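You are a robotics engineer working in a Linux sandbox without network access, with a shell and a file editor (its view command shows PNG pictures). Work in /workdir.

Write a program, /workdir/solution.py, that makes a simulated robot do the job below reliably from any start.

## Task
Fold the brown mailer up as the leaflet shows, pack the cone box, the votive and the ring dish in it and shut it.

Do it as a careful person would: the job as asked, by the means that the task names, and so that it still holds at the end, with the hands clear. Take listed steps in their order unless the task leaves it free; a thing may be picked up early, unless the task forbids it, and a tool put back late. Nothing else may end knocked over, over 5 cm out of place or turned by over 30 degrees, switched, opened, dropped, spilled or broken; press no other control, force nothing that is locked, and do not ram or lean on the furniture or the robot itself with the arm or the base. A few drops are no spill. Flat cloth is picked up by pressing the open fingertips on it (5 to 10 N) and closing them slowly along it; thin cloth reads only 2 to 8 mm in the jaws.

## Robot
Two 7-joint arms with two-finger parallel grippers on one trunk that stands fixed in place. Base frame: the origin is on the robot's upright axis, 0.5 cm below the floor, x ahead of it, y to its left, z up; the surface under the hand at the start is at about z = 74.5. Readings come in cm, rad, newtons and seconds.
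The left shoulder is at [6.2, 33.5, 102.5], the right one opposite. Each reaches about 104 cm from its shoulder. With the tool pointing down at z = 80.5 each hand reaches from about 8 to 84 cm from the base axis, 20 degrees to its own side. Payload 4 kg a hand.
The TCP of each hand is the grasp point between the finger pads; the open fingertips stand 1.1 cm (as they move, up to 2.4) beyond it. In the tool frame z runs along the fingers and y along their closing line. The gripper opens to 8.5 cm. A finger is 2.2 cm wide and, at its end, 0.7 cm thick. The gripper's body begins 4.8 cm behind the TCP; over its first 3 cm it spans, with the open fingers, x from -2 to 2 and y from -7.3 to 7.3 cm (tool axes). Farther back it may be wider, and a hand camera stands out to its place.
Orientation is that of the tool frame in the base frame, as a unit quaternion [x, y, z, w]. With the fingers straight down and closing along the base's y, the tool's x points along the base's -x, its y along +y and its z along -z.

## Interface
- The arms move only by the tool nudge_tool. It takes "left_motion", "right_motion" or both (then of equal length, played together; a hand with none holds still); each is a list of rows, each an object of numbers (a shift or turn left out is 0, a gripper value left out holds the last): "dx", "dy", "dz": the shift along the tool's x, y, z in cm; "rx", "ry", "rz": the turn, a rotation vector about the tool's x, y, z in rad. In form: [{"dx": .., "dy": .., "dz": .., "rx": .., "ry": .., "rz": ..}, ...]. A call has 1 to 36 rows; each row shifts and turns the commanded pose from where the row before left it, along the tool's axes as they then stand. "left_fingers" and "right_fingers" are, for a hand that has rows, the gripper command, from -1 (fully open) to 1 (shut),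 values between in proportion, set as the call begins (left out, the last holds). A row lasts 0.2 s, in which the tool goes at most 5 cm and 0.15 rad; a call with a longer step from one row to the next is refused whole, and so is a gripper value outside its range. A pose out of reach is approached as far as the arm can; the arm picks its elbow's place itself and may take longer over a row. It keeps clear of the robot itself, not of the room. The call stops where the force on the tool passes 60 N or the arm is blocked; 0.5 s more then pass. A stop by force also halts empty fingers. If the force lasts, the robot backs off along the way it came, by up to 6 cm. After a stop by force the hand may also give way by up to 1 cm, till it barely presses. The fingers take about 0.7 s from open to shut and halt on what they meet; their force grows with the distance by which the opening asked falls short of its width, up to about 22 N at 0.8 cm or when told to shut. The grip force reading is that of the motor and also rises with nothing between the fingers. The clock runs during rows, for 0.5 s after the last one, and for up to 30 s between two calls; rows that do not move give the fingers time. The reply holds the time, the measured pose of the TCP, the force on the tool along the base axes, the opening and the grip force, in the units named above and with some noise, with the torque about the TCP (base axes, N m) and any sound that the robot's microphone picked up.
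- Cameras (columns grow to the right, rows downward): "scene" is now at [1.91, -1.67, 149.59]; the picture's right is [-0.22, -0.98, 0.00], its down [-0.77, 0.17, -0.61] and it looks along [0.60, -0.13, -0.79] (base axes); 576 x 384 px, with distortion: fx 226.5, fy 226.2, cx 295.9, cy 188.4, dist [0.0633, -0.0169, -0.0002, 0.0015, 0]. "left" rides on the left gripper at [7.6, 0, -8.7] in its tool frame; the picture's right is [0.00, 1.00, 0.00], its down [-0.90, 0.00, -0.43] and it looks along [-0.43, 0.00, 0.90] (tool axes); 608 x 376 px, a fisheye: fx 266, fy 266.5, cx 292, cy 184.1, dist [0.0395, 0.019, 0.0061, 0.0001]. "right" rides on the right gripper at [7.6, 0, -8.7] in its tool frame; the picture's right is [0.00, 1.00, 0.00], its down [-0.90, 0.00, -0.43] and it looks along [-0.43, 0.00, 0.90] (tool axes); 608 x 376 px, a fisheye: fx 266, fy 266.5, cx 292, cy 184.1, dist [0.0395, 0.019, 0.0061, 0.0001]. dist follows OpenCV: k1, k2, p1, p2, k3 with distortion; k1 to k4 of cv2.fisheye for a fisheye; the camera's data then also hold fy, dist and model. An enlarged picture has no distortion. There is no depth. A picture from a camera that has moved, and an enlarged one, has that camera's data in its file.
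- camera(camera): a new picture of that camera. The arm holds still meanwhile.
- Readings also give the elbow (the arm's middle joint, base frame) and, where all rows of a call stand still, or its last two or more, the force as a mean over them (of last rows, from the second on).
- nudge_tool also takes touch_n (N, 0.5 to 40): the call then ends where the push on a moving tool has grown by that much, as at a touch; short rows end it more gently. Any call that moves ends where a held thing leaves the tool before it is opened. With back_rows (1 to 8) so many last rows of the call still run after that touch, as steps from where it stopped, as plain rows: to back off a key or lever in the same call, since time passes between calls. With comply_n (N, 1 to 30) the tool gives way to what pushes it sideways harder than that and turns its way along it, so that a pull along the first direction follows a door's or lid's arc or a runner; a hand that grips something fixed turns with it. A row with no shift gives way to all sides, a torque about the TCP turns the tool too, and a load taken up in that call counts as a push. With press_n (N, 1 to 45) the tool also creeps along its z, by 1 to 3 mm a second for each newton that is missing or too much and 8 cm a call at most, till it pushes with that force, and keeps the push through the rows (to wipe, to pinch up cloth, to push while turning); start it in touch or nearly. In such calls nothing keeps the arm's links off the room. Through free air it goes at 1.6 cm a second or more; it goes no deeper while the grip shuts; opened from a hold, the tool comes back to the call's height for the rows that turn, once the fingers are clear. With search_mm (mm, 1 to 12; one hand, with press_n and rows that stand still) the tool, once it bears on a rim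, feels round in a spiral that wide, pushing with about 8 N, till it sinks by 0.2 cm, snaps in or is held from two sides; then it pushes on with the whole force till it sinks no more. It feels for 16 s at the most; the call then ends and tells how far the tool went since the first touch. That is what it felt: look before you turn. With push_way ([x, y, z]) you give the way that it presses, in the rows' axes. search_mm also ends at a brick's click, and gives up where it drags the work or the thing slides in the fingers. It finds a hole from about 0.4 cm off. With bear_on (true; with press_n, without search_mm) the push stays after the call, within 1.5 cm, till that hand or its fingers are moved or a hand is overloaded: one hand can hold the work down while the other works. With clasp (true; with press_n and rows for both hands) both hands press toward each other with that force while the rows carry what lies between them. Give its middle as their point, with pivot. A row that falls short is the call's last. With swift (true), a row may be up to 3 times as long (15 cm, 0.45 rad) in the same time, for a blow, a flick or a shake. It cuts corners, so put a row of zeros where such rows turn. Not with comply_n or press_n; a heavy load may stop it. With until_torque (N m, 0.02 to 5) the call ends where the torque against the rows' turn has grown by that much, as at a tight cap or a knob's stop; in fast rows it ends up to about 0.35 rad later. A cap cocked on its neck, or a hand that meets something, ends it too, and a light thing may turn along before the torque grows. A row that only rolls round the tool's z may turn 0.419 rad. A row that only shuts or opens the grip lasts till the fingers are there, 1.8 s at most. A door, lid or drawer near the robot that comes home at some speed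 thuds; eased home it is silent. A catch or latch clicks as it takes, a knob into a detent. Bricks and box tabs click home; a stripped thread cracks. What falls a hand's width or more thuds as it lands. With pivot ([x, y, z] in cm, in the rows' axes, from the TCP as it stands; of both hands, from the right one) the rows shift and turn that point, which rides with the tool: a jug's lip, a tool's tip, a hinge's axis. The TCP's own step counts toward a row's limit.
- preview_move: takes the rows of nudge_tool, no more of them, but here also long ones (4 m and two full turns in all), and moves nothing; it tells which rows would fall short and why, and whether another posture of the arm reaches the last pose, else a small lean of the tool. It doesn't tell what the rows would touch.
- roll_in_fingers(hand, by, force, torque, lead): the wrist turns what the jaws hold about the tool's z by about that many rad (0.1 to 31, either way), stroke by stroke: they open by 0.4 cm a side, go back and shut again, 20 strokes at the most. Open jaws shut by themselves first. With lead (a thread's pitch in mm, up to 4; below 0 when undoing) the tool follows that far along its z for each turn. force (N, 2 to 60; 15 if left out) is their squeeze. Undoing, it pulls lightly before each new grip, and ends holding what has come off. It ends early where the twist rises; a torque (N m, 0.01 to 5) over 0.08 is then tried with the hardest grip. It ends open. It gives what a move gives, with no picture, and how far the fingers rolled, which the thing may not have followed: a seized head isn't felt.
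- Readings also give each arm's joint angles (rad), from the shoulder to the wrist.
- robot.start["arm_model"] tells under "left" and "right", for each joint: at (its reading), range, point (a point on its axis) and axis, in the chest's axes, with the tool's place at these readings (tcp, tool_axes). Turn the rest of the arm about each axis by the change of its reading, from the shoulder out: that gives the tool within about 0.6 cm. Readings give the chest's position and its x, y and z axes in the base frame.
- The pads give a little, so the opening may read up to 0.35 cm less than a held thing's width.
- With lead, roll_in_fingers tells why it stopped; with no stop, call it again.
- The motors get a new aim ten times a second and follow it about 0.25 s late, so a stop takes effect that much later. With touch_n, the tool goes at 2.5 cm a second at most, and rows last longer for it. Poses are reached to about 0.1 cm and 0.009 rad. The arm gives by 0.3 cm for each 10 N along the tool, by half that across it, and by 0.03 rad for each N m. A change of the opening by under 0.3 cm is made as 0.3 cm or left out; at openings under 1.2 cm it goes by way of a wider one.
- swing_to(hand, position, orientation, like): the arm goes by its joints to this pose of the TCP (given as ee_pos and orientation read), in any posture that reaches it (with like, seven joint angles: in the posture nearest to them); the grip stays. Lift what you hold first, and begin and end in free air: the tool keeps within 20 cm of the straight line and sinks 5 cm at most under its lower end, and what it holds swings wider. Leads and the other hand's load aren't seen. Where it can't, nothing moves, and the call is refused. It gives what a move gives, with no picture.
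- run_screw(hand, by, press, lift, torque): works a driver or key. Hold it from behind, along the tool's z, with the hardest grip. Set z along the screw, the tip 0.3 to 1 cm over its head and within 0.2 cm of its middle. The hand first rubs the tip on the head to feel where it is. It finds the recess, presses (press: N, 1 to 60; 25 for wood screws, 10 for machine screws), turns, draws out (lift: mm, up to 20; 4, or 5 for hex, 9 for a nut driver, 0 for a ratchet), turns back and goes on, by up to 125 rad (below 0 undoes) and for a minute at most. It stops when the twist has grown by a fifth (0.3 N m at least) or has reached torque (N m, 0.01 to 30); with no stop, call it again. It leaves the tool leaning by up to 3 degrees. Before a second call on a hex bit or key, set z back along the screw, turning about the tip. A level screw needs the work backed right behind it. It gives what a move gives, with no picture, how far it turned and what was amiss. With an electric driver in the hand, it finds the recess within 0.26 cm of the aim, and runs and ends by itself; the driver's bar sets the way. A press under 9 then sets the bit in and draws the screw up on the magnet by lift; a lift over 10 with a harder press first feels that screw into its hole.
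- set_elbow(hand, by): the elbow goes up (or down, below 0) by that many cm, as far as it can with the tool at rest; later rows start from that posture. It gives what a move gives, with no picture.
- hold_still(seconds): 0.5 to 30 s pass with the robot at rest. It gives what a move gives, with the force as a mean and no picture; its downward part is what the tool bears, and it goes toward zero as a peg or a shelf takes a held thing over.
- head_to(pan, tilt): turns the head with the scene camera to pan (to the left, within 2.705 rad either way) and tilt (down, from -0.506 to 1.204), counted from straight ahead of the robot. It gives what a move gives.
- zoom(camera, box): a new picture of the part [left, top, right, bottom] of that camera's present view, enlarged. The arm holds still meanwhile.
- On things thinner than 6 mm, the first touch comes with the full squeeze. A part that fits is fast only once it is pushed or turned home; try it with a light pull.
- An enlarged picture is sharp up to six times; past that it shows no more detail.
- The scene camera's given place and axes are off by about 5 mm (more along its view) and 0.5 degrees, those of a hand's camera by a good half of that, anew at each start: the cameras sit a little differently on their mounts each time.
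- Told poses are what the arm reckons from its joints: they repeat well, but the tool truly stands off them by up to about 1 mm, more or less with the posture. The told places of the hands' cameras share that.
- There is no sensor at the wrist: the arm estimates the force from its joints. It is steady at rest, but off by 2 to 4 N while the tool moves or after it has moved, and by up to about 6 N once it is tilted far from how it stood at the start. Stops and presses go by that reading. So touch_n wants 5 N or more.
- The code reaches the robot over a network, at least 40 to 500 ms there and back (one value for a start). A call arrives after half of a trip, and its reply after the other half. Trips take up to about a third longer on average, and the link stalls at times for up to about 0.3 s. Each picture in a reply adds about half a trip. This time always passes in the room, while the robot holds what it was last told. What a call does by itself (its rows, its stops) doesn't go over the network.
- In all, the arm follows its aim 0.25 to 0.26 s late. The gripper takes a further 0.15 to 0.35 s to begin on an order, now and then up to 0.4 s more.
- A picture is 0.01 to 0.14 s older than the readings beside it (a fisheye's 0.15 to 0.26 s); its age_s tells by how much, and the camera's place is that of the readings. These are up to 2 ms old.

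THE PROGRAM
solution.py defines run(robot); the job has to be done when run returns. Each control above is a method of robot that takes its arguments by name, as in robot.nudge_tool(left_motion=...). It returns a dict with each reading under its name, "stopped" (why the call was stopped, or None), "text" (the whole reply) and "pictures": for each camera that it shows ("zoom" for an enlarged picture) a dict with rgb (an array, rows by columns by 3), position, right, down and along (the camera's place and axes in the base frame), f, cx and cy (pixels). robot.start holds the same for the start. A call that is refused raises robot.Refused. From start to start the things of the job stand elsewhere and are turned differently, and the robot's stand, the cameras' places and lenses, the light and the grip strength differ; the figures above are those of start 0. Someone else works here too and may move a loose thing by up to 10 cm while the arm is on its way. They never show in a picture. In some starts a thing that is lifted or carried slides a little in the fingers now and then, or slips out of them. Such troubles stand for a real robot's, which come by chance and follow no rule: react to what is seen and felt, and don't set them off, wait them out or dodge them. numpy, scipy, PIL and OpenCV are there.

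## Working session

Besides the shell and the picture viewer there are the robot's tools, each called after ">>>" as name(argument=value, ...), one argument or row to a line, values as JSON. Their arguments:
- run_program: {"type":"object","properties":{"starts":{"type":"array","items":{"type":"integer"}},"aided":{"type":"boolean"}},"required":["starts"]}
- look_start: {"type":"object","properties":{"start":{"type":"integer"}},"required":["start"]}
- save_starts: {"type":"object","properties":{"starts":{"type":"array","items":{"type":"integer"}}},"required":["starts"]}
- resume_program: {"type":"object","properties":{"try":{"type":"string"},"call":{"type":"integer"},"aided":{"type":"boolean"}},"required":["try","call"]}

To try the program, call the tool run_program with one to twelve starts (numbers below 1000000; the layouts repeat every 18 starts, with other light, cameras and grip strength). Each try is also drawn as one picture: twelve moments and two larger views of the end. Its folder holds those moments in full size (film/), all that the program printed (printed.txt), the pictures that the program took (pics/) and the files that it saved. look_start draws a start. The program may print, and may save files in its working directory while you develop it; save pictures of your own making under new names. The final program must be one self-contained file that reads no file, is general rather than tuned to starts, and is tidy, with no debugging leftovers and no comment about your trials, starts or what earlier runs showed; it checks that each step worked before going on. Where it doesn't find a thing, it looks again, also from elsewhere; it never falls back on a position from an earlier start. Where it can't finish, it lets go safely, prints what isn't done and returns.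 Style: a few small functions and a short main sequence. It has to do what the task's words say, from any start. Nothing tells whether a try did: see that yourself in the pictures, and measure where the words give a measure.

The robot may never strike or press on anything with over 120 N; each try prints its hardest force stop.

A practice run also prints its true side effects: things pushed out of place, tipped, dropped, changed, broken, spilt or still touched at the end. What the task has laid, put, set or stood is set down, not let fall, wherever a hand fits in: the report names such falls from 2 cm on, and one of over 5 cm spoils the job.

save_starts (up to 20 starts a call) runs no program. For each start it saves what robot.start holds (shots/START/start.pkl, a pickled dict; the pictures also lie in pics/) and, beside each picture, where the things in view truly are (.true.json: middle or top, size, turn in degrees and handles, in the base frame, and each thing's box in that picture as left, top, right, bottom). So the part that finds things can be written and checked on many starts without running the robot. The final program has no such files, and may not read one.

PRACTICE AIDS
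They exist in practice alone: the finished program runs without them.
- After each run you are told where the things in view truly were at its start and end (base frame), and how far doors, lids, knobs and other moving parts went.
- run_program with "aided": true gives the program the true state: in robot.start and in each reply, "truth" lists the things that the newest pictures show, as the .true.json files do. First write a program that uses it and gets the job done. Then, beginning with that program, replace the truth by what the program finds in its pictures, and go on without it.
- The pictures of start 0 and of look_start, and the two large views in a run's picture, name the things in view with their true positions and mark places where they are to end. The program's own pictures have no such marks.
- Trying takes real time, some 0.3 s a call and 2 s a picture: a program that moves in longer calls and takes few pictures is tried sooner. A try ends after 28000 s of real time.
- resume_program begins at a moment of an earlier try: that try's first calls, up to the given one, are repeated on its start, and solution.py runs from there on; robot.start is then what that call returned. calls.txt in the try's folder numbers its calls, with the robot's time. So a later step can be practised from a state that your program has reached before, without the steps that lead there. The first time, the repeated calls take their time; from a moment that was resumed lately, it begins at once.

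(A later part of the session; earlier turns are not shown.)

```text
start 333: the program ran to its end; ended at 1347 s after 580 calls; force stops 0; side effects: none; picture: runs/116_start333/film.png
truly, at the start (base frame, cm): brown mailer middle [43.4, -7.1, 74.4], turned -122.0 degrees; cone box middle [41.3, -32.3, 75.3], turned -119.0 degrees; brown mailer inside top [43.8, -7.3, 74.6], turned -122.0 degrees; votive middle [67.3, 8.1, 75.4], turned -25.0 degrees; ring dish middle [73.6, -31.7, 75.2], turned -14.0 degrees; drain pin middle [53.6, 23.8, 77.1], turned -88.0 degrees; drain pin middle [48.8, 23.7, 77.1], turned -88.0 degrees; brown mailer left inner wall middle [53.8, 9.3, 74.4], turned to 0.0 degrees (shut 90.0, open 0.0); drain pin middle [44.0, 23.5, 77.1], turned -88.0 degrees; brown mailer left wall top middle [52.0, 6.5, 74.4], turned to 0.0 degrees (shut 90.0, open 0.0); pin block middle [48.8, 23.7, 75.4], turned -88.0 degrees; brown mailer left outer wall middle [50.2, 3.6, 74.4], turned to 0.0 degrees (shut 90.0, open 0.0); brown mailer left front ear middle [42.1, 7.9, 74.4], turned to -0.0 degrees (shut 90.0, open 0.0); thumb nut middle [63.3, 24.7, 75.2], turned 92.0 degrees; planter core middle [54.6, 31.4, 76.5], turned 92.0 degrees; planter core middle [46.6, 31.1, 76.5], turned 92.0 degrees
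truly, at the end (base frame, cm): brown mailer left wall top middle [52.6, 5.5, 80.5], turned to 92.7 degrees (shut 90.0, open 0.0); brown mailer left lid wing middle [52.7, 4.6, 78.0], turned to 92.4 degrees (shut 90.0, open 0.0); brown mailer left outer wall middle [52.5, 5.8, 77.5], turned to 89.6 degrees (shut 90.0, open 0.0); brown mailer left inner wall middle [52.6, 5.1, 77.5], turned to 86.6 degrees (shut 90.0, open 0.0); brown mailer lid middle [53.7, -3.7, 80.3], turned to 91.0 degrees (shut 90.0, open 0.0); brown mailer front wall middle [47.6, -4.5, 77.4], turned to 89.1 degrees (shut 90.0, open 0.0); brown mailer tuck flap middle [47.9, -4.4, 77.4], turned to 88.6 degrees (shut 90.0, open 0.0); drain pin middle [48.8, 23.7, 77.1], turned -88.0 degrees; drain pin middle [44.0, 23.5, 77.1], turned -88.0 degrees; drain pin middle [53.6, 23.8, 77.1], turned -88.0 degrees; pin block middle [48.8, 23.7, 75.4], turned -88.0 degrees; brown mailer back wall middle [59.8, -2.9, 77.5], turned to 91.3 degrees (shut 90.0, open 0.0); brown mailer right wall top middle [54.9, -12.9, 80.5], turned to 87.9 degrees (shut 90.0, open 0.0); brown mailer right lid wing middle [54.8, -12.0, 78.0], turned to 90.7 degrees (shut 90.0, open 0.0); brown mailer right inner wall middle [54.8, -12.5, 77.5], turned to 91.5 degrees (shut 90.0, open 0.0); thumb nut middle [63.3, 24.7, 75.2], turned 92.0 degrees
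truly, parts that move: brown mailer left inner wall turns from 90 (shut) to 0 (open) degrees: 0 at the start, 0 to 108.4 on the way, 86.6 at the end; brown mailer left wall top turns from 90 (shut) to 0 (open) degrees: 0 at the start, 0 to 98.9 on the way, 92.7 at the end; brown mailer left outer wall turns from 90 (shut) to 0 (open) degrees: 0 at the start, 0 to 90.4 on the way, 89.6 at the end; brown mailer left front ear turns from 90 (shut) to 0 (open) degrees: -0 at the start, -4 to 148.3 on the way, 89.5 at the end; brown mailer left back ear turns from 90 (shut) to 0 (open) degrees: 0 at the start, 0 to 157.4 on the way, 89.5 at the end; brown mailer right inner wall turns from 90 (shut) to 0 (open) degrees: 0 at the start, 0 to 119.8 on the way, 91.5 at the end; brown mailer right wall top turns from 90 (shut) to 0 (open) degrees: 0 at the start, -0.1 to 92.8 on the way, 87.9 at the end; brown mailer right outer wall turns from 90 (shut) to 0 (open) degrees: 0 at the start, 0 to 90.4 on the way, 89.6 at the end
The mailer is folded, packed and shut.

start 334: the program ran to its end; ended at 1375 s after 620 calls; force stops 0; side effects: none; picture: runs/116_start334/film.png
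truly, at the start (base frame, cm): brown mailer middle [55.3, 20.2, 73.4], turned -71.0 degrees; cone box middle [76.7, 5.9, 74.3], turned 61.0 degrees; brown mailer inside top [55.7, 20.3, 73.6], turned -71.0 degrees; votive middle [57.6, 50.2, 74.4], turned -74.0 degrees; ring dish middle [89.3, 14.1, 74.2], turned 92.0 degrees; brown mailer left inner wall middle [49.2, 38.5, 73.4], turned to 0.0 degrees (shut 90.0, open 0.0); brown mailer left wall top middle [50.2, 35.4, 73.4], turned to 0.0 degrees (shut 90.0, open 0.0); brown mailer left outer wall middle [51.3, 32.2, 73.4], turned to 0.0 degrees (shut 90.0, open 0.0); drain pin middle [45.8, 52.5, 76.1], turned -58.0 degrees; drain pin middle [41.7, 49.9, 76.1], turned -58.0 degrees; brown mailer left back ear middle [60.1, 34.4, 73.4], turned to 0.0 degrees (shut 90.0, open 0.0); drain pin middle [37.7, 47.4, 76.1], turned -58.0 degrees; brown mailer right inner wall middle [61.5, 1.8, 73.4], turned to 0.0 degrees (shut 90.0, open 0.0); pin block middle [41.7, 49.9, 74.4], turned -58.0 degrees; brown mailer left front ear middle [42.9, 28.7, 73.4], turned to -0.0 degrees (shut 90.0, open 0.0); brown mailer right front ear middle [50.5, 5.9, 73.4], turned to -0.0 degrees (shut 90.0, open 0.0)
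truly, at the end (base frame, cm): brown mailer left wall top middle [54.2, 21.6, 79.5], turned to 89.6 degrees (shut 90.0, open 0.0); brown mailer left outer wall middle [54.2, 22.0, 76.5], turned to 89.5 degrees (shut 90.0, open 0.0); brown mailer left lid wing middle [54.4, 20.7, 77.0], turned to 92.9 degrees (shut 90.0, open 0.0); brown mailer left inner wall middle [54.3, 21.3, 76.5], turned to 89.7 degrees (shut 90.0, open 0.0); brown mailer lid middle [55.5, 12.4, 79.3], turned to 91.0 degrees (shut 90.0, open 0.0); brown mailer front wall middle [49.3, 11.6, 76.5], turned to 89.1 degrees (shut 90.0, open 0.0); brown mailer tuck flap middle [49.6, 11.7, 76.4], turned to 88.6 degrees (shut 90.0, open 0.0); brown mailer back wall middle [61.5, 13.2, 76.5], turned to 91.3 degrees (shut 90.0, open 0.0); brown mailer right wall top middle [56.7, 3.3, 79.6], turned to 84.0 degrees (shut 90.0, open 0.0); brown mailer right lid wing middle [56.5, 4.1, 77.0], turned to 91.8 degrees (shut 90.0, open 0.0); brown mailer right inner wall middle [56.6, 3.6, 76.6], turned to 95.2 degrees (shut 90.0, open 0.0); brown mailer right outer wall middle [56.7, 2.9, 76.5], turned to 89.6 degrees (shut 90.0, open 0.0); drain pin middle [37.7, 47.4, 76.1], turned -58.0 degrees; drain pin middle [41.7, 49.9, 76.1], turned -58.0 degrees; pin block middle [41.7, 49.9, 74.4], turned -58.0 degrees; drain pin middle [45.8, 52.5, 76.1], turned -58.0 degrees
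truly, parts that move: brown mailer left inner wall turns from 90 (shut) to 0 (open) degrees: 0 at the start, 0 to 109.8 on the way, 89.7 at the end; brown mailer left wall top turns from 90 (shut) to 0 (open) degrees: 0 at the start, -0.6 to 91 on the way, 89.6 at the end; brown mailer left outer wall turns from 90 (shut) to 0 (open) degrees: 0 at the start, 0 to 90.4 on the way, 89.5 at the end; brown mailer left back ear turns from 90 (shut) to 0 (open) degrees: 0 at the start, 0 to 158.2 on the way, 89.6 at the end; brown mailer right inner wall turns from 90 (shut) to 0 (open) degrees: 0 at the start, 0 to 111 on the way, 95.2 at the end; brown mailer left front ear turns from 90 (shut) to 0 (open) degrees: -0 at the start, -8.5 to 148.7 on the way, 89.5 at the end; brown mailer right front ear turns from 90 (shut) to 0 (open) degrees: -0 at the start, -8.5 to 149.6 on the way, 89.5 at the end; brown mailer right wall top turns from 90 (shut) to 0 (open) degrees: 0 at the start, 0 to 88.9 on the way, 84 at the end
The mailer is folded, packed and shut.

start 335: the program ran to its end; ended at 1393 s after 552 calls; force stops 0; side effects: none; picture: runs/116_start335/film.png
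truly, at the start (base frame, cm): brown mailer middle [43.4, -7.4, 75.1], turned -67.0 degrees; cone box middle [65.3, -31.1, 76.0], turned -107.0 degrees; brown mailer inside top [43.8, -7.2, 75.3], turned -67.0 degrees; votive middle [56.4, 24.3, 76.1], turned 99.0 degrees; ring dish middle [76.2, -14.6, 75.9], turned 99.0 degrees; brown mailer left lid wing middle [56.2, 9.6, 75.1], turned to 0.0 degrees (shut 90.0, open 0.0); brown mailer left back ear middle [47.1, 7.2, 75.1], turned to 0.0 degrees (shut 90.0, open 0.0); brown mailer lid middle [60.2, -0.3, 75.1], turned to -0.0 degrees (shut 90.0, open 0.0); brown mailer back wall middle [51.9, -3.8, 75.1], turned to -0.0 degrees (shut 90.0, open 0.0); brown mailer left outer wall middle [38.5, 4.3, 75.1], turned to 0.0 degrees (shut 90.0, open 0.0); brown mailer left wall top middle [37.2, 7.4, 75.1], turned to 0.0 degrees (shut 90.0, open 0.0); brown mailer tuck flap middle [68.2, 3.0, 75.1], turned to -0.0 degrees (shut 90.0, open 0.0); brown mailer left inner wall middle [35.9, 10.5, 75.1], turned to 0.0 degrees (shut 90.0, open 0.0); drain pin middle [49.9, 31.4, 77.8], turned -77.0 degrees; drain pin middle [45.2, 30.4, 77.8], turned -77.0 degrees; brown mailer right inner wall middle [50.9, -25.2, 75.1], turned to 0.0 degrees (shut 90.0, open 0.0)
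truly, at the end (base frame, cm): brown mailer left wall top middle [52.7, 4.7, 81.3], turned to 79.9 degrees (shut 90.0, open 0.0); brown mailer left outer wall middle [52.6, 5.0, 78.2], turned to 89.6 degrees (shut 90.0, open 0.0); brown mailer left lid wing middle [52.9, 3.8, 78.7], turned to 93.4 degrees (shut 90.0, open 0.0); brown mailer left inner wall middle [52.8, 4.3, 78.3], turned to 99.3 degrees (shut 90.0, open 0.0); brown mailer lid middle [54.4, -4.4, 81.0], turned to 91.0 degrees (shut 90.0, open 0.0); brown mailer front wall middle [48.2, -5.5, 78.1], turned to 89.1 degrees (shut 90.0, open 0.0); brown mailer tuck flap middle [48.5, -5.5, 78.1], turned to 88.6 degrees (shut 90.0, open 0.0); brown mailer back wall middle [60.3, -3.4, 78.2], turned to 91.2 degrees (shut 90.0, open 0.0); brown mailer right wall top middle [56.0, -13.5, 81.3], turned to 82.9 degrees (shut 90.0, open 0.0); brown mailer right lid wing middle [55.8, -12.7, 78.7], turned to 91.1 degrees (shut 90.0, open 0.0); brown mailer right outer wall middle [56.0, -13.9, 78.2], turned to 89.6 degrees (shut 90.0, open 0.0); brown mailer right inner wall middle [55.9, -13.2, 78.3], turned to 96.4 degrees (shut 90.0, open 0.0); drain pin middle [45.2, 30.4, 77.8], turned -77.0 degrees; drain pin middle [40.5, 29.3, 77.8], turned -77.0 degrees; drain pin middle [49.9, 31.4, 77.8], turned -77.0 degrees; pin block middle [45.2, 30.4, 76.1], turned -77.0 degrees
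truly, parts that move: brown mailer left lid wing turns from 90 (shut) to 0 (open) degrees: 0 at the start, 0 to 159.3 on the way, 93.4 at the end; brown mailer left back ear turns from 90 (shut) to 0 (open) degrees: 0 at the start, 0 to 156.3 on the way, 89.5 at the end; brown mailer lid turns from 90 (shut) to 0 (open) degrees: -0 at the start, -2.7 to 91 on the way, 91 at the end; brown mailer back wall turns from 90 (shut) to 0 (open) degrees: -0 at the start, -0 to 92.2 on the way, 91.2 at the end; brown mailer left outer wall turns from 90 (shut) to 0 (open) degrees: 0 at the start, 0 to 90.5 on the way, 89.6 at the end; brown mailer left wall top turns from 90 (shut) to 0 (open) degrees: 0 at the start, 0 to 81.3 on the way, 79.9 at the end; brown mailer tuck flap turns from 90 (shut) to 0 (open) degrees: -0 at the start, -0 to 143.4 on the way, 88.6 at the end; brown mailer left inner wall turns from 90 (shut) to 0 (open) degrees: 0 at the start, 0 to 121.4 on the way, 99.3 at the end
The mailer is folded, packed and shut.

start 336: the program ran to its end; ended at 1289 s after 571 calls; force stops 0; side effects: none; picture: runs/116_start336/film.png
truly, at the start (base frame, cm): brown mailer middle [56.0, 1.7, 75.1], turned -73.0 degrees; cone box middle [81.6, -19.0, 75.9], turned 134.0 degrees; brown mailer inside top [56.4, 1.8, 75.2], turned -73.0 degrees; votive middle [70.2, 28.9, 76.0], turned 32.0 degrees; ring dish middle [56.6, -31.7, 75.8], turned -4.0 degrees; drain pin middle [45.5, 30.9, 77.7], turned -76.0 degrees; drain pin middle [50.2, 32.1, 77.7], turned -76.0 degrees; brown mailer left inner wall middle [50.5, 20.2, 75.1], turned to 0.0 degrees (shut 90.0, open 0.0); brown mailer left wall top middle [51.5, 17.0, 75.1],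 turned to 0.0 degrees (shut 90.0, open 0.0); drain pin middle [54.8, 33.3, 77.7], turned -76.0 degrees; pin block middle [50.2, 32.1, 76.0], turned -76.0 degrees; brown mailer left outer wall middle [52.4, 13.8, 75.1], turned to 0.0 degrees (shut 90.0, open 0.0); brown mailer right front ear middle [50.8, -12.4, 75.1], turned to -0.0 degrees (shut 90.0, open 0.0); brown mailer left front ear middle [43.9, 10.6, 75.1], turned to -0.0 degrees (shut 90.0, open 0.0); brown mailer left back ear middle [61.3, 15.7, 75.1], turned to 0.0 degrees (shut 90.0, open 0.0); brown mailer right inner wall middle [61.5, -16.9, 75.1], turned to 0.0 degrees (shut 90.0, open 0.0)
truly, at the end (base frame, cm): brown mailer left wall top middle [52.7, 5.2, 81.2], turned to 92.6 degrees (shut 90.0, open 0.0); brown mailer left lid wing middle [52.8, 4.3, 78.7], turned to 91.0 degrees (shut 90.0, open 0.0); brown mailer left outer wall middle [52.7, 5.5, 78.2], turned to 89.6 degrees (shut 90.0, open 0.0); brown mailer left inner wall middle [52.8, 4.8, 78.2], turned to 86.8 degrees (shut 90.0, open 0.0); brown mailer lid middle [53.5, -4.1, 81.0], turned to 90.9 degrees (shut 90.0, open 0.0); brown mailer front wall middle [47.4, -4.6, 78.1], turned to 89.1 degrees (shut 90.0, open 0.0); brown mailer tuck flap middle [47.7, -4.6, 78.0], turned to 88.7 degrees (shut 90.0, open 0.0); brown mailer back wall middle [59.6, -3.5, 78.2], turned to 91.2 degrees (shut 90.0, open 0.0); brown mailer right wall top middle [54.3, -13.3, 81.2], turned to 86.2 degrees (shut 90.0, open 0.0); brown mailer right lid wing middle [54.2, -12.4, 78.7], turned to 92.2 degrees (shut 90.0, open 0.0); drain pin middle [45.5, 30.9, 77.7], turned -76.0 degrees; brown mailer right inner wall middle [54.3, -12.9, 78.2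], turned to 93.2 degrees (shut 90.0, open 0.0); brown mailer right outer wall middle [54.4, -13.6, 78.2], turned to 89.6 degrees (shut 90.0, open 0.0); pin block middle [50.2, 32.1, 76.0], turned -76.0 degrees; planter core middle [38.6, 36.9, 77.1], turned 104.0 degrees; planter core middle [46.4, 38.9, 77.1], turned 104.0 degrees
truly, parts that move: brown mailer left inner wall turns from 90 (shut) to 0 (open) degrees: 0 at the start, 0 to 133.6 on the way, 86.8 at the end; brown mailer left wall top turns from 90 (shut) to 0 (open) degrees: 0 at the start, 0 to 94 on the way, 92.6 at the end; brown mailer left outer wall turns from 90 (shut) to 0 (open) degrees: 0 at the start, 0 to 90.5 on the way, 89.6 at the end; brown mailer right front ear turns from 90 (shut) to 0 (open) degrees: -0 at the start, -3.4 to 149.7 on the way, 89.5 at the end; brown mailer left front ear turns from 90 (shut) to 0 (open) degrees: -0 at the start, -3.4 to 149.3 on the way, 89.5 at the end; brown mailer left back ear turns from 90 (shut) to 0 (open) degrees: 0 at the start, 0 to 156.3 on the way, 89.5 at the end; brown mailer right inner wall turns from 90 (shut) to 0 (open) degrees: 0 at the start, 0 to 121.1 on the way, 93.2 at the end; brown mailer right wall top turns from 90 (shut) to 0 (open) degrees: 0 at the start, 0 to 92.3 on the way, 86.2 at the end
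The mailer is folded, packed and shut.

start 337: the program ran to its end; ended at 1304 s after 577 calls; force stops 0; side effects: none; picture: runs/116_start337/film.png
truly, at the start (base frame, cm): brown mailer middle [55.6, 1.9, 74.2], turned -97.0 degrees; cone box middle [63.1, -28.3, 75.0], turned 76.0 degrees; brown mailer inside top [55.9, 1.9, 74.3], turned -97.0 degrees; votive middle [72.9, 19.2, 75.1], turned 92.0 degrees; ring dish middle [72.1, -23.5, 74.9], turned 87.0 degrees; brown mailer left outer wall middle [57.2, 14.5, 74.2], turned to 0.0 degrees (shut 90.0, open 0.0); brown mailer left front ear middle [48.1, 15.0, 74.2], turned to -0.0 degrees (shut 90.0, open 0.0); brown mailer left wall top middle [57.6, 17.8, 74.2], turned to 0.0 degrees (shut 90.0, open 0.0); brown mailer left inner wall middle [58.1, 21.1, 74.2], turned to 0.0 degrees (shut 90.0, open 0.0); brown mailer front wall middle [46.5, 3.1, 74.2], turned to 0.0 degrees (shut 90.0, open 0.0); brown mailer left back ear middle [66.1, 12.6, 74.2], turned to 0.0 degrees (shut 90.0, open 0.0); drain pin middle [46.3, 32.4, 76.8], turned -76.0 degrees; drain pin middle [51.0, 33.6, 76.8], turned -76.0 degrees; brown mailer back wall middle [64.7, 0.7, 74.2], turned to -0.0 degrees (shut 90.0, open 0.0); drain pin middle [55.6, 34.7, 76.8], turned -76.0 degrees; pin block middle [51.0, 33.6, 75.1], turned -76.0 degrees
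truly, at the end (base frame, cm): brown mailer left wall top middle [52.9, 5.7, 80.3], turned to 90.7 degrees (shut 90.0, open 0.0); brown mailer left outer wall middle [52.9, 6.0, 77.3], turned to 89.6 degrees (shut 90.0, open 0.0); brown mailer left lid wing middle [53.0, 4.7, 77.8], turned to 93.2 degrees (shut 90.0, open 0.0); brown mailer left inner wall middle [52.9, 5.3, 77.3], turned to 88.6 degrees (shut 90.0, open 0.0); brown mailer lid middle [53.4, -3.6, 80.0], turned to 91.0 degrees (shut 90.0, open 0.0); brown mailer front wall middle [47.2, -3.9, 77.2], turned to 89.1 degrees (shut 90.0, open 0.0); brown mailer tuck flap middle [47.5, -3.9, 77.1], turned to 88.6 degrees (shut 90.0, open 0.0); brown mailer back wall middle [59.5, -3.3, 77.2], turned to 91.2 degrees (shut 90.0, open 0.0); brown mailer right wall top middle [53.8, -12.8, 80.3], turned to 84.1 degrees (shut 90.0, open 0.0); brown mailer right lid wing middle [53.8, -11.9, 77.8], turned to 93.4 degrees (shut 90.0, open 0.0); brown mailer right inner wall middle [53.8, -12.4, 77.3], turned to 95.2 degrees (shut 90.0, open 0.0); drain pin middle [46.3, 32.4, 76.8], turned -76.0 degrees; brown mailer right outer wall middle [53.9, -13.2, 77.3], turned to 89.6 degrees (shut 90.0, open 0.0); drain pin middle [51.0, 33.6, 76.8], turned -76.0 degrees; pin block middle [51.0, 33.6, 75.1], turned -76.0 degrees; drain pin middle [55.6, 34.7, 76.8], turned -76.0 degrees
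truly, parts that move: brown mailer left outer wall turns from 90 (shut) to 0 (open) degrees: 0 at the start, 0 to 90.4 on the way, 89.6 at the end; brown mailer left front ear turns from 90 (shut) to 0 (open) degrees: -0 at the start, -6.2 to 149.4 on the way, 89.5 at the end; brown mailer left wall top turns from 90 (shut) to 0 (open) degrees: 0 at the start, -0.2 to 92.1 on the way, 90.7 at the end; brown mailer left inner wall turns from 90 (shut) to 0 (open) degrees: 0 at the start, 0 to 110.5 on the way, 88.6 at the end; brown mailer front wall turns from 90 (shut) to 0 (open) degrees: 0 at the start, 0 to 137.7 on the way, 89.1 at the end; brown mailer left back ear turns from 90 (shut) to 0 (open) degrees: 0 at the start, 0 to 154.7 on the way, 89.5 at the end; brown mailer back wall turns from 90 (shut) to 0 (open) degrees: -0 at the start, -0 to 92.2 on the way, 91.2 at the end; brown mailer right inner wall turns from 90 (shut) to 0 (open) degrees: 0 at the start, 0 to 119.6 on the way, 95.2 at the end
The mailer is folded, packed and shut.

start 338: the program ran to its end; ended at 1696 s after 814 calls; force stops 0; side effects: none; picture: runs/116_start338/film.png
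truly, at the start (base frame, cm): brown mailer middle [51.0, -18.6, 73.4], turned -125.0 degrees; cone box middle [48.5, -44.4, 74.2], turned -47.0 degrees; brown mailer inside top [51.3, -18.8, 73.5], turned -125.0 degrees; votive middle [74.3, -0.1, 74.3], turned 149.0 degrees; ring dish middle [58.8, -47.3, 74.1], turned 133.0 degrees; brown mailer right inner wall middle [39.8, -34.4, 73.4], turned to 0.0 degrees (shut 90.0, open 0.0); brown mailer right wall top middle [41.7, -31.7, 73.4], turned to 0.0 degrees (shut 90.0, open 0.0); brown mailer right outer wall middle [43.6, -28.9, 73.4], turned to 0.0 degrees (shut 90.0, open 0.0); brown mailer right back ear middle [51.4, -33.6, 73.4], turned to 0.0 degrees (shut 90.0, open 0.0); brown mailer right front ear middle [36.6, -23.1, 73.4], turned to -0.0 degrees (shut 90.0, open 0.0); brown mailer front wall middle [43.5, -13.3, 73.4], turned to 0.0 degrees (shut 90.0, open 0.0); brown mailer right lid wing middle [59.7, -38.0, 73.4], turned to 0.0 degrees (shut 90.0, open 0.0); brown mailer left front ear middle [50.6, -3.6, 73.4], turned to -0.0 degrees (shut 90.0, open 0.0); brown mailer back wall middle [58.5, -23.9, 73.4], turned to -0.0 degrees (shut 90.0, open 0.0); drain pin middle [54.7, 16.5, 76.0], turned -96.0 degrees; brown mailer left outer wall middle [58.3, -8.3, 73.4], turned to 0.0 degrees (shut 90.0, open 0.0)
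truly, at the end (base frame, cm): brown mailer middle [59.8, -2.6, 73.4], turned -84.0 degrees; cone box middle [56.0, -3.3, 74.5], turned -84.0 degrees; brown mailer tuck flap middle [53.3, -3.3, 85.4], turned to 51.0 degrees (shut 90.0, open 0.0); brown mailer left lid wing middle [58.5, 5.7, 81.0], turned to 92.0 degrees (shut 90.0, open 0.0); brown mailer left wall top middle [58.7, 6.6, 79.5], turned to 92.9 degrees (shut 90.0, open 0.0); brown mailer lid middle [60.8, -2.5, 82.8], turned to 54.9 degrees (shut 90.0, open 0.0); brown mailer left outer wall middle [58.7, 7.0, 76.5], turned to 89.6 degrees (shut 90.0, open 0.0); drain pin middle [54.7, 16.5, 76.0], turned -96.0 degrees; drain pin middle [59.4, 16.0, 76.0], turned -96.0 degrees; brown mailer right lid wing middle [60.4, -10.9, 81.0], turned to 92.3 degrees (shut 90.0, open 0.0); brown mailer right wall top middle [60.8, -11.8, 79.5], turned to 85.6 degrees (shut 90.0, open 0.0); brown mailer front wall middle [53.7, -3.3, 76.4], turned to 91.0 degrees (shut 90.0, open 0.0); pin block middle [59.4, 16.0, 74.3], turned -96.0 degrees; drain pin middle [64.2, 15.5, 76.0], turned -96.0 degrees; planter core middle [50.3, 24.5, 75.4], turned 84.0 degrees; brown mailer right outer wall middle [60.8, -12.1, 76.5], turned to 89.6 degrees (shut 90.0, open 0.0)
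truly, parts that move: brown mailer right inner wall turns from 90 (shut) to 0 (open) degrees: 0 at the start, 0 to 122.9 on the way, 93.7 at the end; brown mailer right wall top turns from 90 (shut) to 0 (open) degrees: 0 at the start, 0 to 90.7 on the way, 85.6 at the end; brown mailer right outer wall turns from 90 (shut) to 0 (open) degrees: 0 at the start, 0 to 90.5 on the way, 89.6 at the end; brown mailer right back ear turns from 90 (shut) to 0 (open) degrees: 0 at the start, 0 to 156.3 on the way, 89.5 at the end; brown mailer right front ear turns from 90 (shut) to 0 (open) degrees: -0 at the start, -0.2 to 152.7 on the way, 89.6 at the end; brown mailer front wall turns from 90 (shut) to 0 (open) degrees: 0 at the start, 0 to 134.1 on the way, 91 at the end; brown mailer right lid wing turns from 90 (shut) to 0 (open) degrees: 0 at the start, -0.3 to 157.4 on the way, 92.3 at the end; brown mailer left front ear turns from 90 (shut) to 0 (open) degrees: -0 at the start, -0.2 to 147.9 on the way, 89.5 at the end
Not done: shutting the lid (shut_lid did not work on the left).

start 339: the program ran to its end; ended at 1366 s after 559 calls; force stops 0; side effects: none; picture: runs/116_start339/film.png
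truly, at the start (base frame, cm): brown mailer middle [51.7, -11.8, 73.9], turned -74.0 degrees; cone box middle [54.5, -42.1, 74.7], turned 21.0 degrees; brown mailer inside top [52.1, -11.6, 74.0], turned -74.0 degrees; votive middle [72.7, 12.3, 74.8], turned 80.0 degrees; ring dish middle [71.7, -36.3, 74.6], turned -153.0 degrees; brown mailer left front ear middle [39.7, -2.7, 73.9], turned to -0.0 degrees (shut 90.0, open 0.0); brown mailer left inner wall middle [46.4, 6.9, 73.9], turned to 0.0 degrees (shut 90.0, open 0.0); brown mailer left wall top middle [47.3, 3.7, 73.9], turned to 0.0 degrees (shut 90.0, open 0.0); brown mailer left outer wall middle [48.2, 0.4, 73.9], turned to 0.0 degrees (shut 90.0, open 0.0); brown mailer front wall middle [42.9, -14.3, 73.9], turned to 0.0 degrees (shut 90.0, open 0.0); brown mailer left back ear middle [57.1, 2.3, 73.9], turned to 0.0 degrees (shut 90.0, open 0.0); drain pin middle [56.8, 21.0, 76.5], turned -91.0 degrees; brown mailer right front ear middle [46.3, -25.8, 73.9], turned to -0.0 degrees (shut 90.0, open 0.0); planter core middle [51.7, 28.6, 75.9], turned 89.0 degrees; drain pin middle [61.6, 20.9, 76.5], turned -91.0 degrees; brown mailer back wall middle [60.6, -9.2, 73.9], turned to -0.0 degrees (shut 90.0, open 0.0)
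truly, at the end (base frame, cm): brown mailer left wall top middle [52.7, 5.4, 80.0], turned to 92.6 degrees (shut 90.0, open 0.0); brown mailer left outer wall middle [52.7, 5.7, 77.0], turned to 89.6 degrees (shut 90.0, open 0.0); brown mailer left lid wing middle [52.8, 4.4, 77.5], turned to 93.3 degrees (shut 90.0, open 0.0); brown mailer left inner wall middle [52.7, 5.0, 76.9], turned to 86.7 degrees (shut 90.0, open 0.0); brown mailer lid middle [53.4, -3.9, 79.7], turned to 91.0 degrees (shut 90.0, open 0.0); brown mailer front wall middle [47.2, -4.3, 76.9], turned to 89.1 degrees (shut 90.0, open 0.0); brown mailer tuck flap middle [47.5, -4.3, 76.8], turned to 88.6 degrees (shut 90.0, open 0.0); drain pin middle [56.8, 21.0, 76.5], turned -91.0 degrees; brown mailer back wall middle [59.5, -3.4, 76.9], turned to 91.3 degrees (shut 90.0, open 0.0); drain pin middle [61.6, 20.9, 76.5], turned -91.0 degrees; pin block middle [61.6, 20.9, 74.8], turned -91.0 degrees; planter core middle [51.7, 28.6, 75.9], turned 89.0 degrees; drain pin middle [66.3, 20.8, 76.5], turned -91.0 degrees; brown mailer right wall top middle [54.1, -13.1, 80.0], turned to 83.2 degrees (shut 90.0, open 0.0); brown mailer right lid wing middle [54.0, -12.2, 77.5], turned to 92.9 degrees (shut 90.0, open 0.0); brown mailer right inner wall middle [54.0, -12.7, 77.1], turned to 96.0 degrees (shut 90.0, open 0.0)
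truly, parts that move: brown mailer left front ear turns from 90 (shut) to 0 (open) degrees: -0 at the start, -4.3 to 148.8 on the way, 89.5 at the end; brown mailer left inner wall turns from 90 (shut) to 0 (open) degrees: 0 at the start, 0 to 111 on the way, 86.7 at the end; brown mailer left wall top turns from 90 (shut) to 0 (open) degrees: 0 at the start, 0 to 93.9 on the way, 92.6 at the end; brown mailer left outer wall turns from 90 (shut) to 0 (open) degrees: 0 at the start, 0 to 90.4 on the way, 89.6 at the end; brown mailer front wall turns from 90 (shut) to 0 (open) degrees: 0 at the start, 0 to 136.7 on the way, 89.1 at the end; brown mailer left back ear turns from 90 (shut) to 0 (open) degrees: 0 at the start, 0 to 156.9 on the way, 89.5 at the end; brown mailer right front ear turns from 90 (shut) to 0 (open) degrees: -0 at the start, -4.3 to 150 on the way, 89.5 at the end; brown mailer back wall turns from 90 (shut) to 0 (open) degrees: -0 at the start, -0 to 92.2 on the way, 91.3 at the end
The mailer is folded, packed and shut.

start 340: the program ran to its end; ended at 1476 s after 597 calls; force stops 0; side effects: none; picture: runs/116_start340/film.png
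truly, at the start (base frame, cm): brown mailer middle [38.3, -24.8, 73.6], turned -62.0 degrees; cone box middle [35.9, -49.8, 74.5], turned 48.0 degrees; brown mailer inside top [38.7, -24.6, 73.8], turned -62.0 degrees; votive middle [50.6, 2.6, 74.6], turned 135.0 degrees; ring dish middle [62.2, -43.0, 74.4], turned 171.0 degrees; brown mailer left back ear middle [40.7, -9.9, 73.6], turned to 0.0 degrees (shut 90.0, open 0.0); drain pin middle [40.2, 12.2, 76.3], turned -93.0 degrees; brown mailer left inner wall middle [29.3, -7.6, 73.6], turned to 0.0 degrees (shut 90.0, open 0.0); drain pin middle [45.0, 11.9, 76.3], turned -93.0 degrees; brown mailer left wall top middle [30.8, -10.6, 73.6], turned to 0.0 degrees (shut 90.0, open 0.0); brown mailer right front ear middle [35.9, -39.6, 73.6], turned to -0.0 degrees (shut 90.0, open 0.0); brown mailer right inner wall middle [47.4, -41.9, 73.6], turned to 0.0 degrees (shut 90.0, open 0.0); brown mailer left outer wall middle [32.4, -13.6, 73.6], turned to 0.0 degrees (shut 90.0, open 0.0); brown mailer left lid wing middle [49.5, -6.7, 73.6], turned to 0.0 degrees (shut 90.0, open 0.0); brown mailer right wall top middle [45.8, -38.9, 73.6], turned to 0.0 degrees (shut 90.0, open 0.0); pin block middle [45.0, 11.9, 74.6], turned -93.0 degrees
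truly, at the end (base frame, cm): brown mailer right wall top middle [54.4, -22.1, 79.8], turned to 82.9 degrees (shut 90.0, open 0.0); brown mailer right outer wall middle [54.4, -22.4, 76.7], turned to 89.6 degrees (shut 90.0, open 0.0); brown mailer right lid wing middle [54.3, -21.2, 77.3], turned to 92.9 degrees (shut 90.0, open 0.0); brown mailer right inner wall middle [54.4, -21.7, 76.8], turned to 96.4 degrees (shut 90.0, open 0.0); brown mailer lid middle [53.6, -12.9, 79.5], turned to 91.0 degrees (shut 90.0, open 0.0); brown mailer front wall middle [47.4, -13.4, 76.7], turned to 89.1 degrees (shut 90.0, open 0.0); brown mailer tuck flap middle [47.7, -13.4, 76.6], turned to 88.6 degrees (shut 90.0, open 0.0); brown mailer back wall middle [59.6, -12.3, 76.7], turned to 91.2 degrees (shut 90.0, open 0.0); drain pin middle [49.8, 11.7, 76.3], turned -93.0 degrees; brown mailer left wall top middle [52.8, -3.6, 79.7], turned to 92.8 degrees (shut 90.0, open 0.0); drain pin middle [45.0, 11.9, 76.3], turned -93.0 degrees; brown mailer left lid wing middle [52.9, -4.6, 77.3], turned to 92.4 degrees (shut 90.0, open 0.0); brown mailer left inner wall middle [52.8, -4.0, 76.7], turned to 86.5 degrees (shut 90.0, open 0.0); planter core middle [51.4, 19.1, 75.7], turned 87.0 degrees; pin block middle [45.0, 11.9, 74.6], turned -93.0 degrees; drain pin middle [40.2, 12.2, 76.3], turned -93.0 degrees
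truly, parts that move: brown mailer left back ear turns from 90 (shut) to 0 (open) degrees: 0 at the start, 0 to 157.2 on the way, 89.5 at the end; brown mailer left inner wall turns from 90 (shut) to 0 (open) degrees: 0 at the start, 0 to 121.8 on the way, 86.5 at the end; brown mailer left wall top turns from 90 (shut) to 0 (open) degrees: 0 at the start, 0 to 94.4 on the way, 92.8 at the end; brown mailer right front ear turns from 90 (shut) to 0 (open) degrees: -0 at the start, -1.1 to 149.8 on the way, 89.5 at the end; brown mailer right inner wall turns from 90 (shut) to 0 (open) degrees: 0 at the start, 0 to 121.4 on the way, 96.4 at the end; brown mailer left outer wall turns from 90 (shut) to 0 (open) degrees: 0 at the start, 0 to 90.5 on the way, 89.6 at the end; brown mailer left lid wing turns from 90 (shut) to 0 (open) degrees: 0 at the start, 0 to 158.2 on the way, 92.4 at the end; brown mailer right wall top turns from 90 (shut) to 0 (open) degrees: 0 at the start, 0 to 88.7 on the way, 82.9 at the end
The mailer is folded, packed and shut.

start 341: the program ran to its end; ended at 1389 s after 566 calls; force stops 0; side effects: none; picture: runs/116_start341/film.png
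truly, at the start (base frame, cm): brown mailer middle [44.2, -16.2, 74.2], turned -119.0 degrees; cone box middle [46.7, -41.9, 75.1], turned -60.0 degrees; brown mailer inside top [44.6, -16.4, 74.4], turned -119.0 degrees; votive middle [71.4, 4.6, 75.2], turned 170.0 degrees; ring dish middle [62.5, -43.3, 75.0], turned 153.0 degrees; brown mailer left front ear middle [42.0, -1.3, 74.2], turned to -0.0 degrees (shut 90.0, open 0.0); brown mailer front wall middle [36.2, -11.8, 74.2], turned to 0.0 degrees (shut 90.0, open 0.0); brown mailer left outer wall middle [50.3, -5.1, 74.2], turned to 0.0 degrees (shut 90.0, open 0.0); brown mailer left wall top middle [51.9, -2.1, 74.2], turned to 0.0 degrees (shut 90.0, open 0.0); drain pin middle [49.1, 15.0, 76.9], turned -98.0 degrees; brown mailer left inner wall middle [53.5, 0.8, 74.2], turned to 0.0 degrees (shut 90.0, open 0.0); drain pin middle [53.8, 14.3, 76.9], turned -98.0 degrees; pin block middle [53.8, 14.3, 75.2], turned -98.0 degrees; planter core middle [45.0, 23.1, 76.3], turned 82.0 degrees; drain pin middle [58.6, 13.6, 76.9], turned -98.0 degrees; brown mailer left back ear middle [57.9, -10.1, 74.2], turned to 0.0 degrees (shut 90.0, open 0.0)
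truly, at the end (base frame, cm): brown mailer left wall top middle [53.9, 4.1, 80.4], turned to 85.7 degrees (shut 90.0, open 0.0); brown mailer left outer wall middle [53.9, 4.5, 77.3], turned to 89.6 degrees (shut 90.0, open 0.0); brown mailer left lid wing middle [54.0, 3.3, 77.9], turned to 91.5 degrees (shut 90.0, open 0.0); brown mailer left inner wall middle [53.9, 3.8, 77.4], turned to 93.6 degrees (shut 90.0, open 0.0); drain pin middle [49.1, 15.0, 76.9], turned -98.0 degrees; drain pin middle [53.8, 14.3, 76.9], turned -98.0 degrees; pin block middle [53.8, 14.3, 75.2], turned -98.0 degrees; drain pin middle [58.6, 13.6, 76.9], turned -98.0 degrees; brown mailer lid middle [55.0, -5.1, 80.1], turned to 91.0 degrees (shut 90.0, open 0.0); brown mailer front wall middle [48.8, -5.8, 77.3], turned to 89.1 degrees (shut 90.0, open 0.0); brown mailer tuck flap middle [49.1, -5.8, 77.2], turned to 88.6 degrees (shut 90.0, open 0.0); planter core middle [52.9, 22.0, 76.3], turned 82.0 degrees; brown mailer back wall middle [61.0, -4.4, 77.3], turned to 91.3 degrees (shut 90.0, open 0.0); planter core middle [45.0, 23.1, 76.3], turned 82.0 degrees; planter core middle [60.8, 20.9, 76.3], turned 82.0 degrees; thumb nut middle [68.3, 12.8, 75.0], turned 82.0 degrees
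truly, parts that move: brown mailer left front ear turns from 90 (shut) to 0 (open) degrees: -0 at the start, -3.7 to 149.3 on the way, 89.5 at the end; brown mailer front wall turns from 90 (shut) to 0 (open) degrees: 0 at the start, 0 to 136.4 on the way, 89.1 at the end; brown mailer left outer wall turns from 90 (shut) to 0 (open) degrees: 0 at the start, 0 to 90.5 on the way, 89.6 at the end; brown mailer left wall top turns from 90 (shut) to 0 (open) degrees: 0 at the start, 0 to 87 on the way, 85.7 at the end; brown mailer left inner wall turns from 90 (shut) to 0 (open) degrees: 0 at the start, 0 to 135.6 on the way, 93.6 at the end; brown mailer left back ear turns from 90 (shut) to 0 (open) degrees: 0 at the start, 0 to 157.1 on the way, 89.5 at the end; brown mailer right inner wall turns from 90 (shut) to 0 (open) degrees: 0 at the start, 0 to 119.7 on the way, 94 at the end; brown mailer right wall top turns from 90 (shut) to 0 (open) degrees: 0 at the start, 0 to 90.2 on the way, 85.3 at the end
The mailer is folded, packed and shut.
```

```bash
cd /workdir; rm -rf tmp/dev_116; cp -r dev tmp/dev_116; ls runs/116_start338/pics | grep png | tr '\n' ' ' | cut -c600-; ls runs/116_start338/film; sed -n 440,620p runs/116_start338/calls.txt | awk '{printf "%s:%s:%s ", $1,$2,substr($4,1,1)}'
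```

```text
.png 439_scene.png 444_right.png 463_left.png 464_right.png 465_scene.png 470_left.png 489_left.png 490_right.png 491_scene.png 496_right.png 527_left.png 528_right.png 529_scene.png 535_right.png 557_left.png 558_right.png 559_scene.png 597_left.png 608_left.png 609_right.png 610_scene.png 629_right.png 639_left.png 640_right.png 641_scene.png 682_left.png 683_right.png 684_scene.png 718_left.png 719_right.png 720_scene.png 754_left.png 755_right.png 756_scene.png 790_left.png 791_right.png 792_scene.png 825_left.png 826_right.png 827_scene.png 861_left.png 862_right.png 863_scene.png 
00_0s.png
01_79s.png
02_162s.png
03_284s.png
04_497s.png
05_663s.png
06_821s.png
07_981s.png
08_1244s.png
09_1409s.png
10_1580s.png
11_1696s.png
440:980.6:c 441:980.6:c 442:980.7:c 443:990.3:n 444:1000.8:s 445:1002.3:n 446:1004.8:n 447:1004.9:c 448:1005.8:n 449:1009.6:n 450:1010.8:n 451:1012.1:n 452:1013.4:n 453:1014.6:n 454:1015.9:n 455:1017.2:n 456:1018.5:n 457:1019.8:n 458:1021.1:n 459:1022.4:n 460:1023.9:n 461:1025.2:n 462:1026.3:n 463:1031.7:n 464:1033.1:n 465:1034.8:n 466:1037.8:n 467:1039.0:n 468:1040.1:n 469:1041.1:n 470:1042.5:n 471:1044.3:n 472:1050.1:s 473:1055.7:s 474:1056.7:n 475:1057.7:s 476:1058.6:n 477:1058.7:c 478:1058.8:c 479:1058.9:c 480:1062.0:n 481:1065.0:s 482:1067.8:s 483:1069.7:n 484:1070.8:n 485:1070.9:c 486:1071.7:n 487:1075.5:n 488:1076.7:n 489:1077.9:n 490:1079.2:n 491:1080.4:n 492:1083.2:n 493:1086.7:n 494:1088.5:n 495:1090.7:n 496:1091.9:n 497:1093.1:n 498:1094.0:n 499:1095.8:n 500:1097.6:n 501:1100.1:s 502:1102.7:s 503:1105.2:s 504:1106.2:n 505:1107.2:s 506:1108.2:n 507:1108.2:c 508:1108.3:c 509:1108.4:c 510:1110.4:n 511:1121.1:s 512:1122.8:n 513:1123.8:n 514:1125.0:n 515:1125.7:n 516:1128.2:n 517:1129.4:n 518:1130.8:n 519:1132.3:n 520:1142.5:s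 521:1143.4:n 522:1146.0:n 523:1147.4:n 524:1152.3:n 525:1157.9:h 526:1158.7:n 527:1161.1:n 528:1162.4:n 529:1166.1:n 530:1167.4:n 531:1169.4:s 532:1170.8:n 533:1173.7:n 534:1179.3:h 535:1182.3:n 536:1189.7:s 537:1190.6:n 538:1198.4:n 539:1200.6:n 540:1206.2:h 541:1210.3:n 542:1211.5:n 543:1216.0:s 544:1220.5:s 545:1221.5:n 546:1221.6:c 547:1222.4:n 548:1224.6:n 549:1226.9:n 550:1227.9:s 551:1228.9:n 552:1230.5:n 553:1231.9:n 554:1242.7:s 555:1243.7:n 556:1243.7:c 557:1243.8:c 558:1243.9:c 559:1246.2:n 560:1257.1:s 561:1258.7:n 562:1259.4:n 563:1260.6:n 564:1261.4:n 565:1263.7:n 566:1265.0:n 567:1266.4:n 568:1270.6:s 569:1271.8:n 570:1279.5:n 571:1281.7:n 572:1287.3:h 573:1291.3:n 574:1293.4:n 575:1302.8:s 576:1303.8:n 577:1303.8:c 578:1304.7:n 579:1306.5:n 580:1308.8:n 581:1311.1:n 582:1321.8:s 583:1322.8:n 584:1323.9:s 585:1324.9:n 586:1325.0:c 587:1325.0:c 588:1325.2:c 589:1326.4:n 590:1332.3:s 591:1338.1:s 592:1339.1:n 593:1346.7:n 594:1352.2:h 595:1353.8:n 596:1355.0:n 597:1356.1:n 598:1357.9:s 599:1358.9:n 600:1363.5:n 601:1364.5:n 602:1365.7:n 603:1367.5:n 604:1368.7:n 605:1370.2:n 606:1371.2:n 607:1373.0:n 608:1374.1:n 609:1374.8:n 610:1375.8:n 611:1378.0:n 612:1379.1:n 613:1380.2:n 614:1381.4:n 615:1383.0:n 616:1384.1:n 617:1385.0:n 618:1386.0:n 619:1387.0:n 620:1388.0:n 
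```

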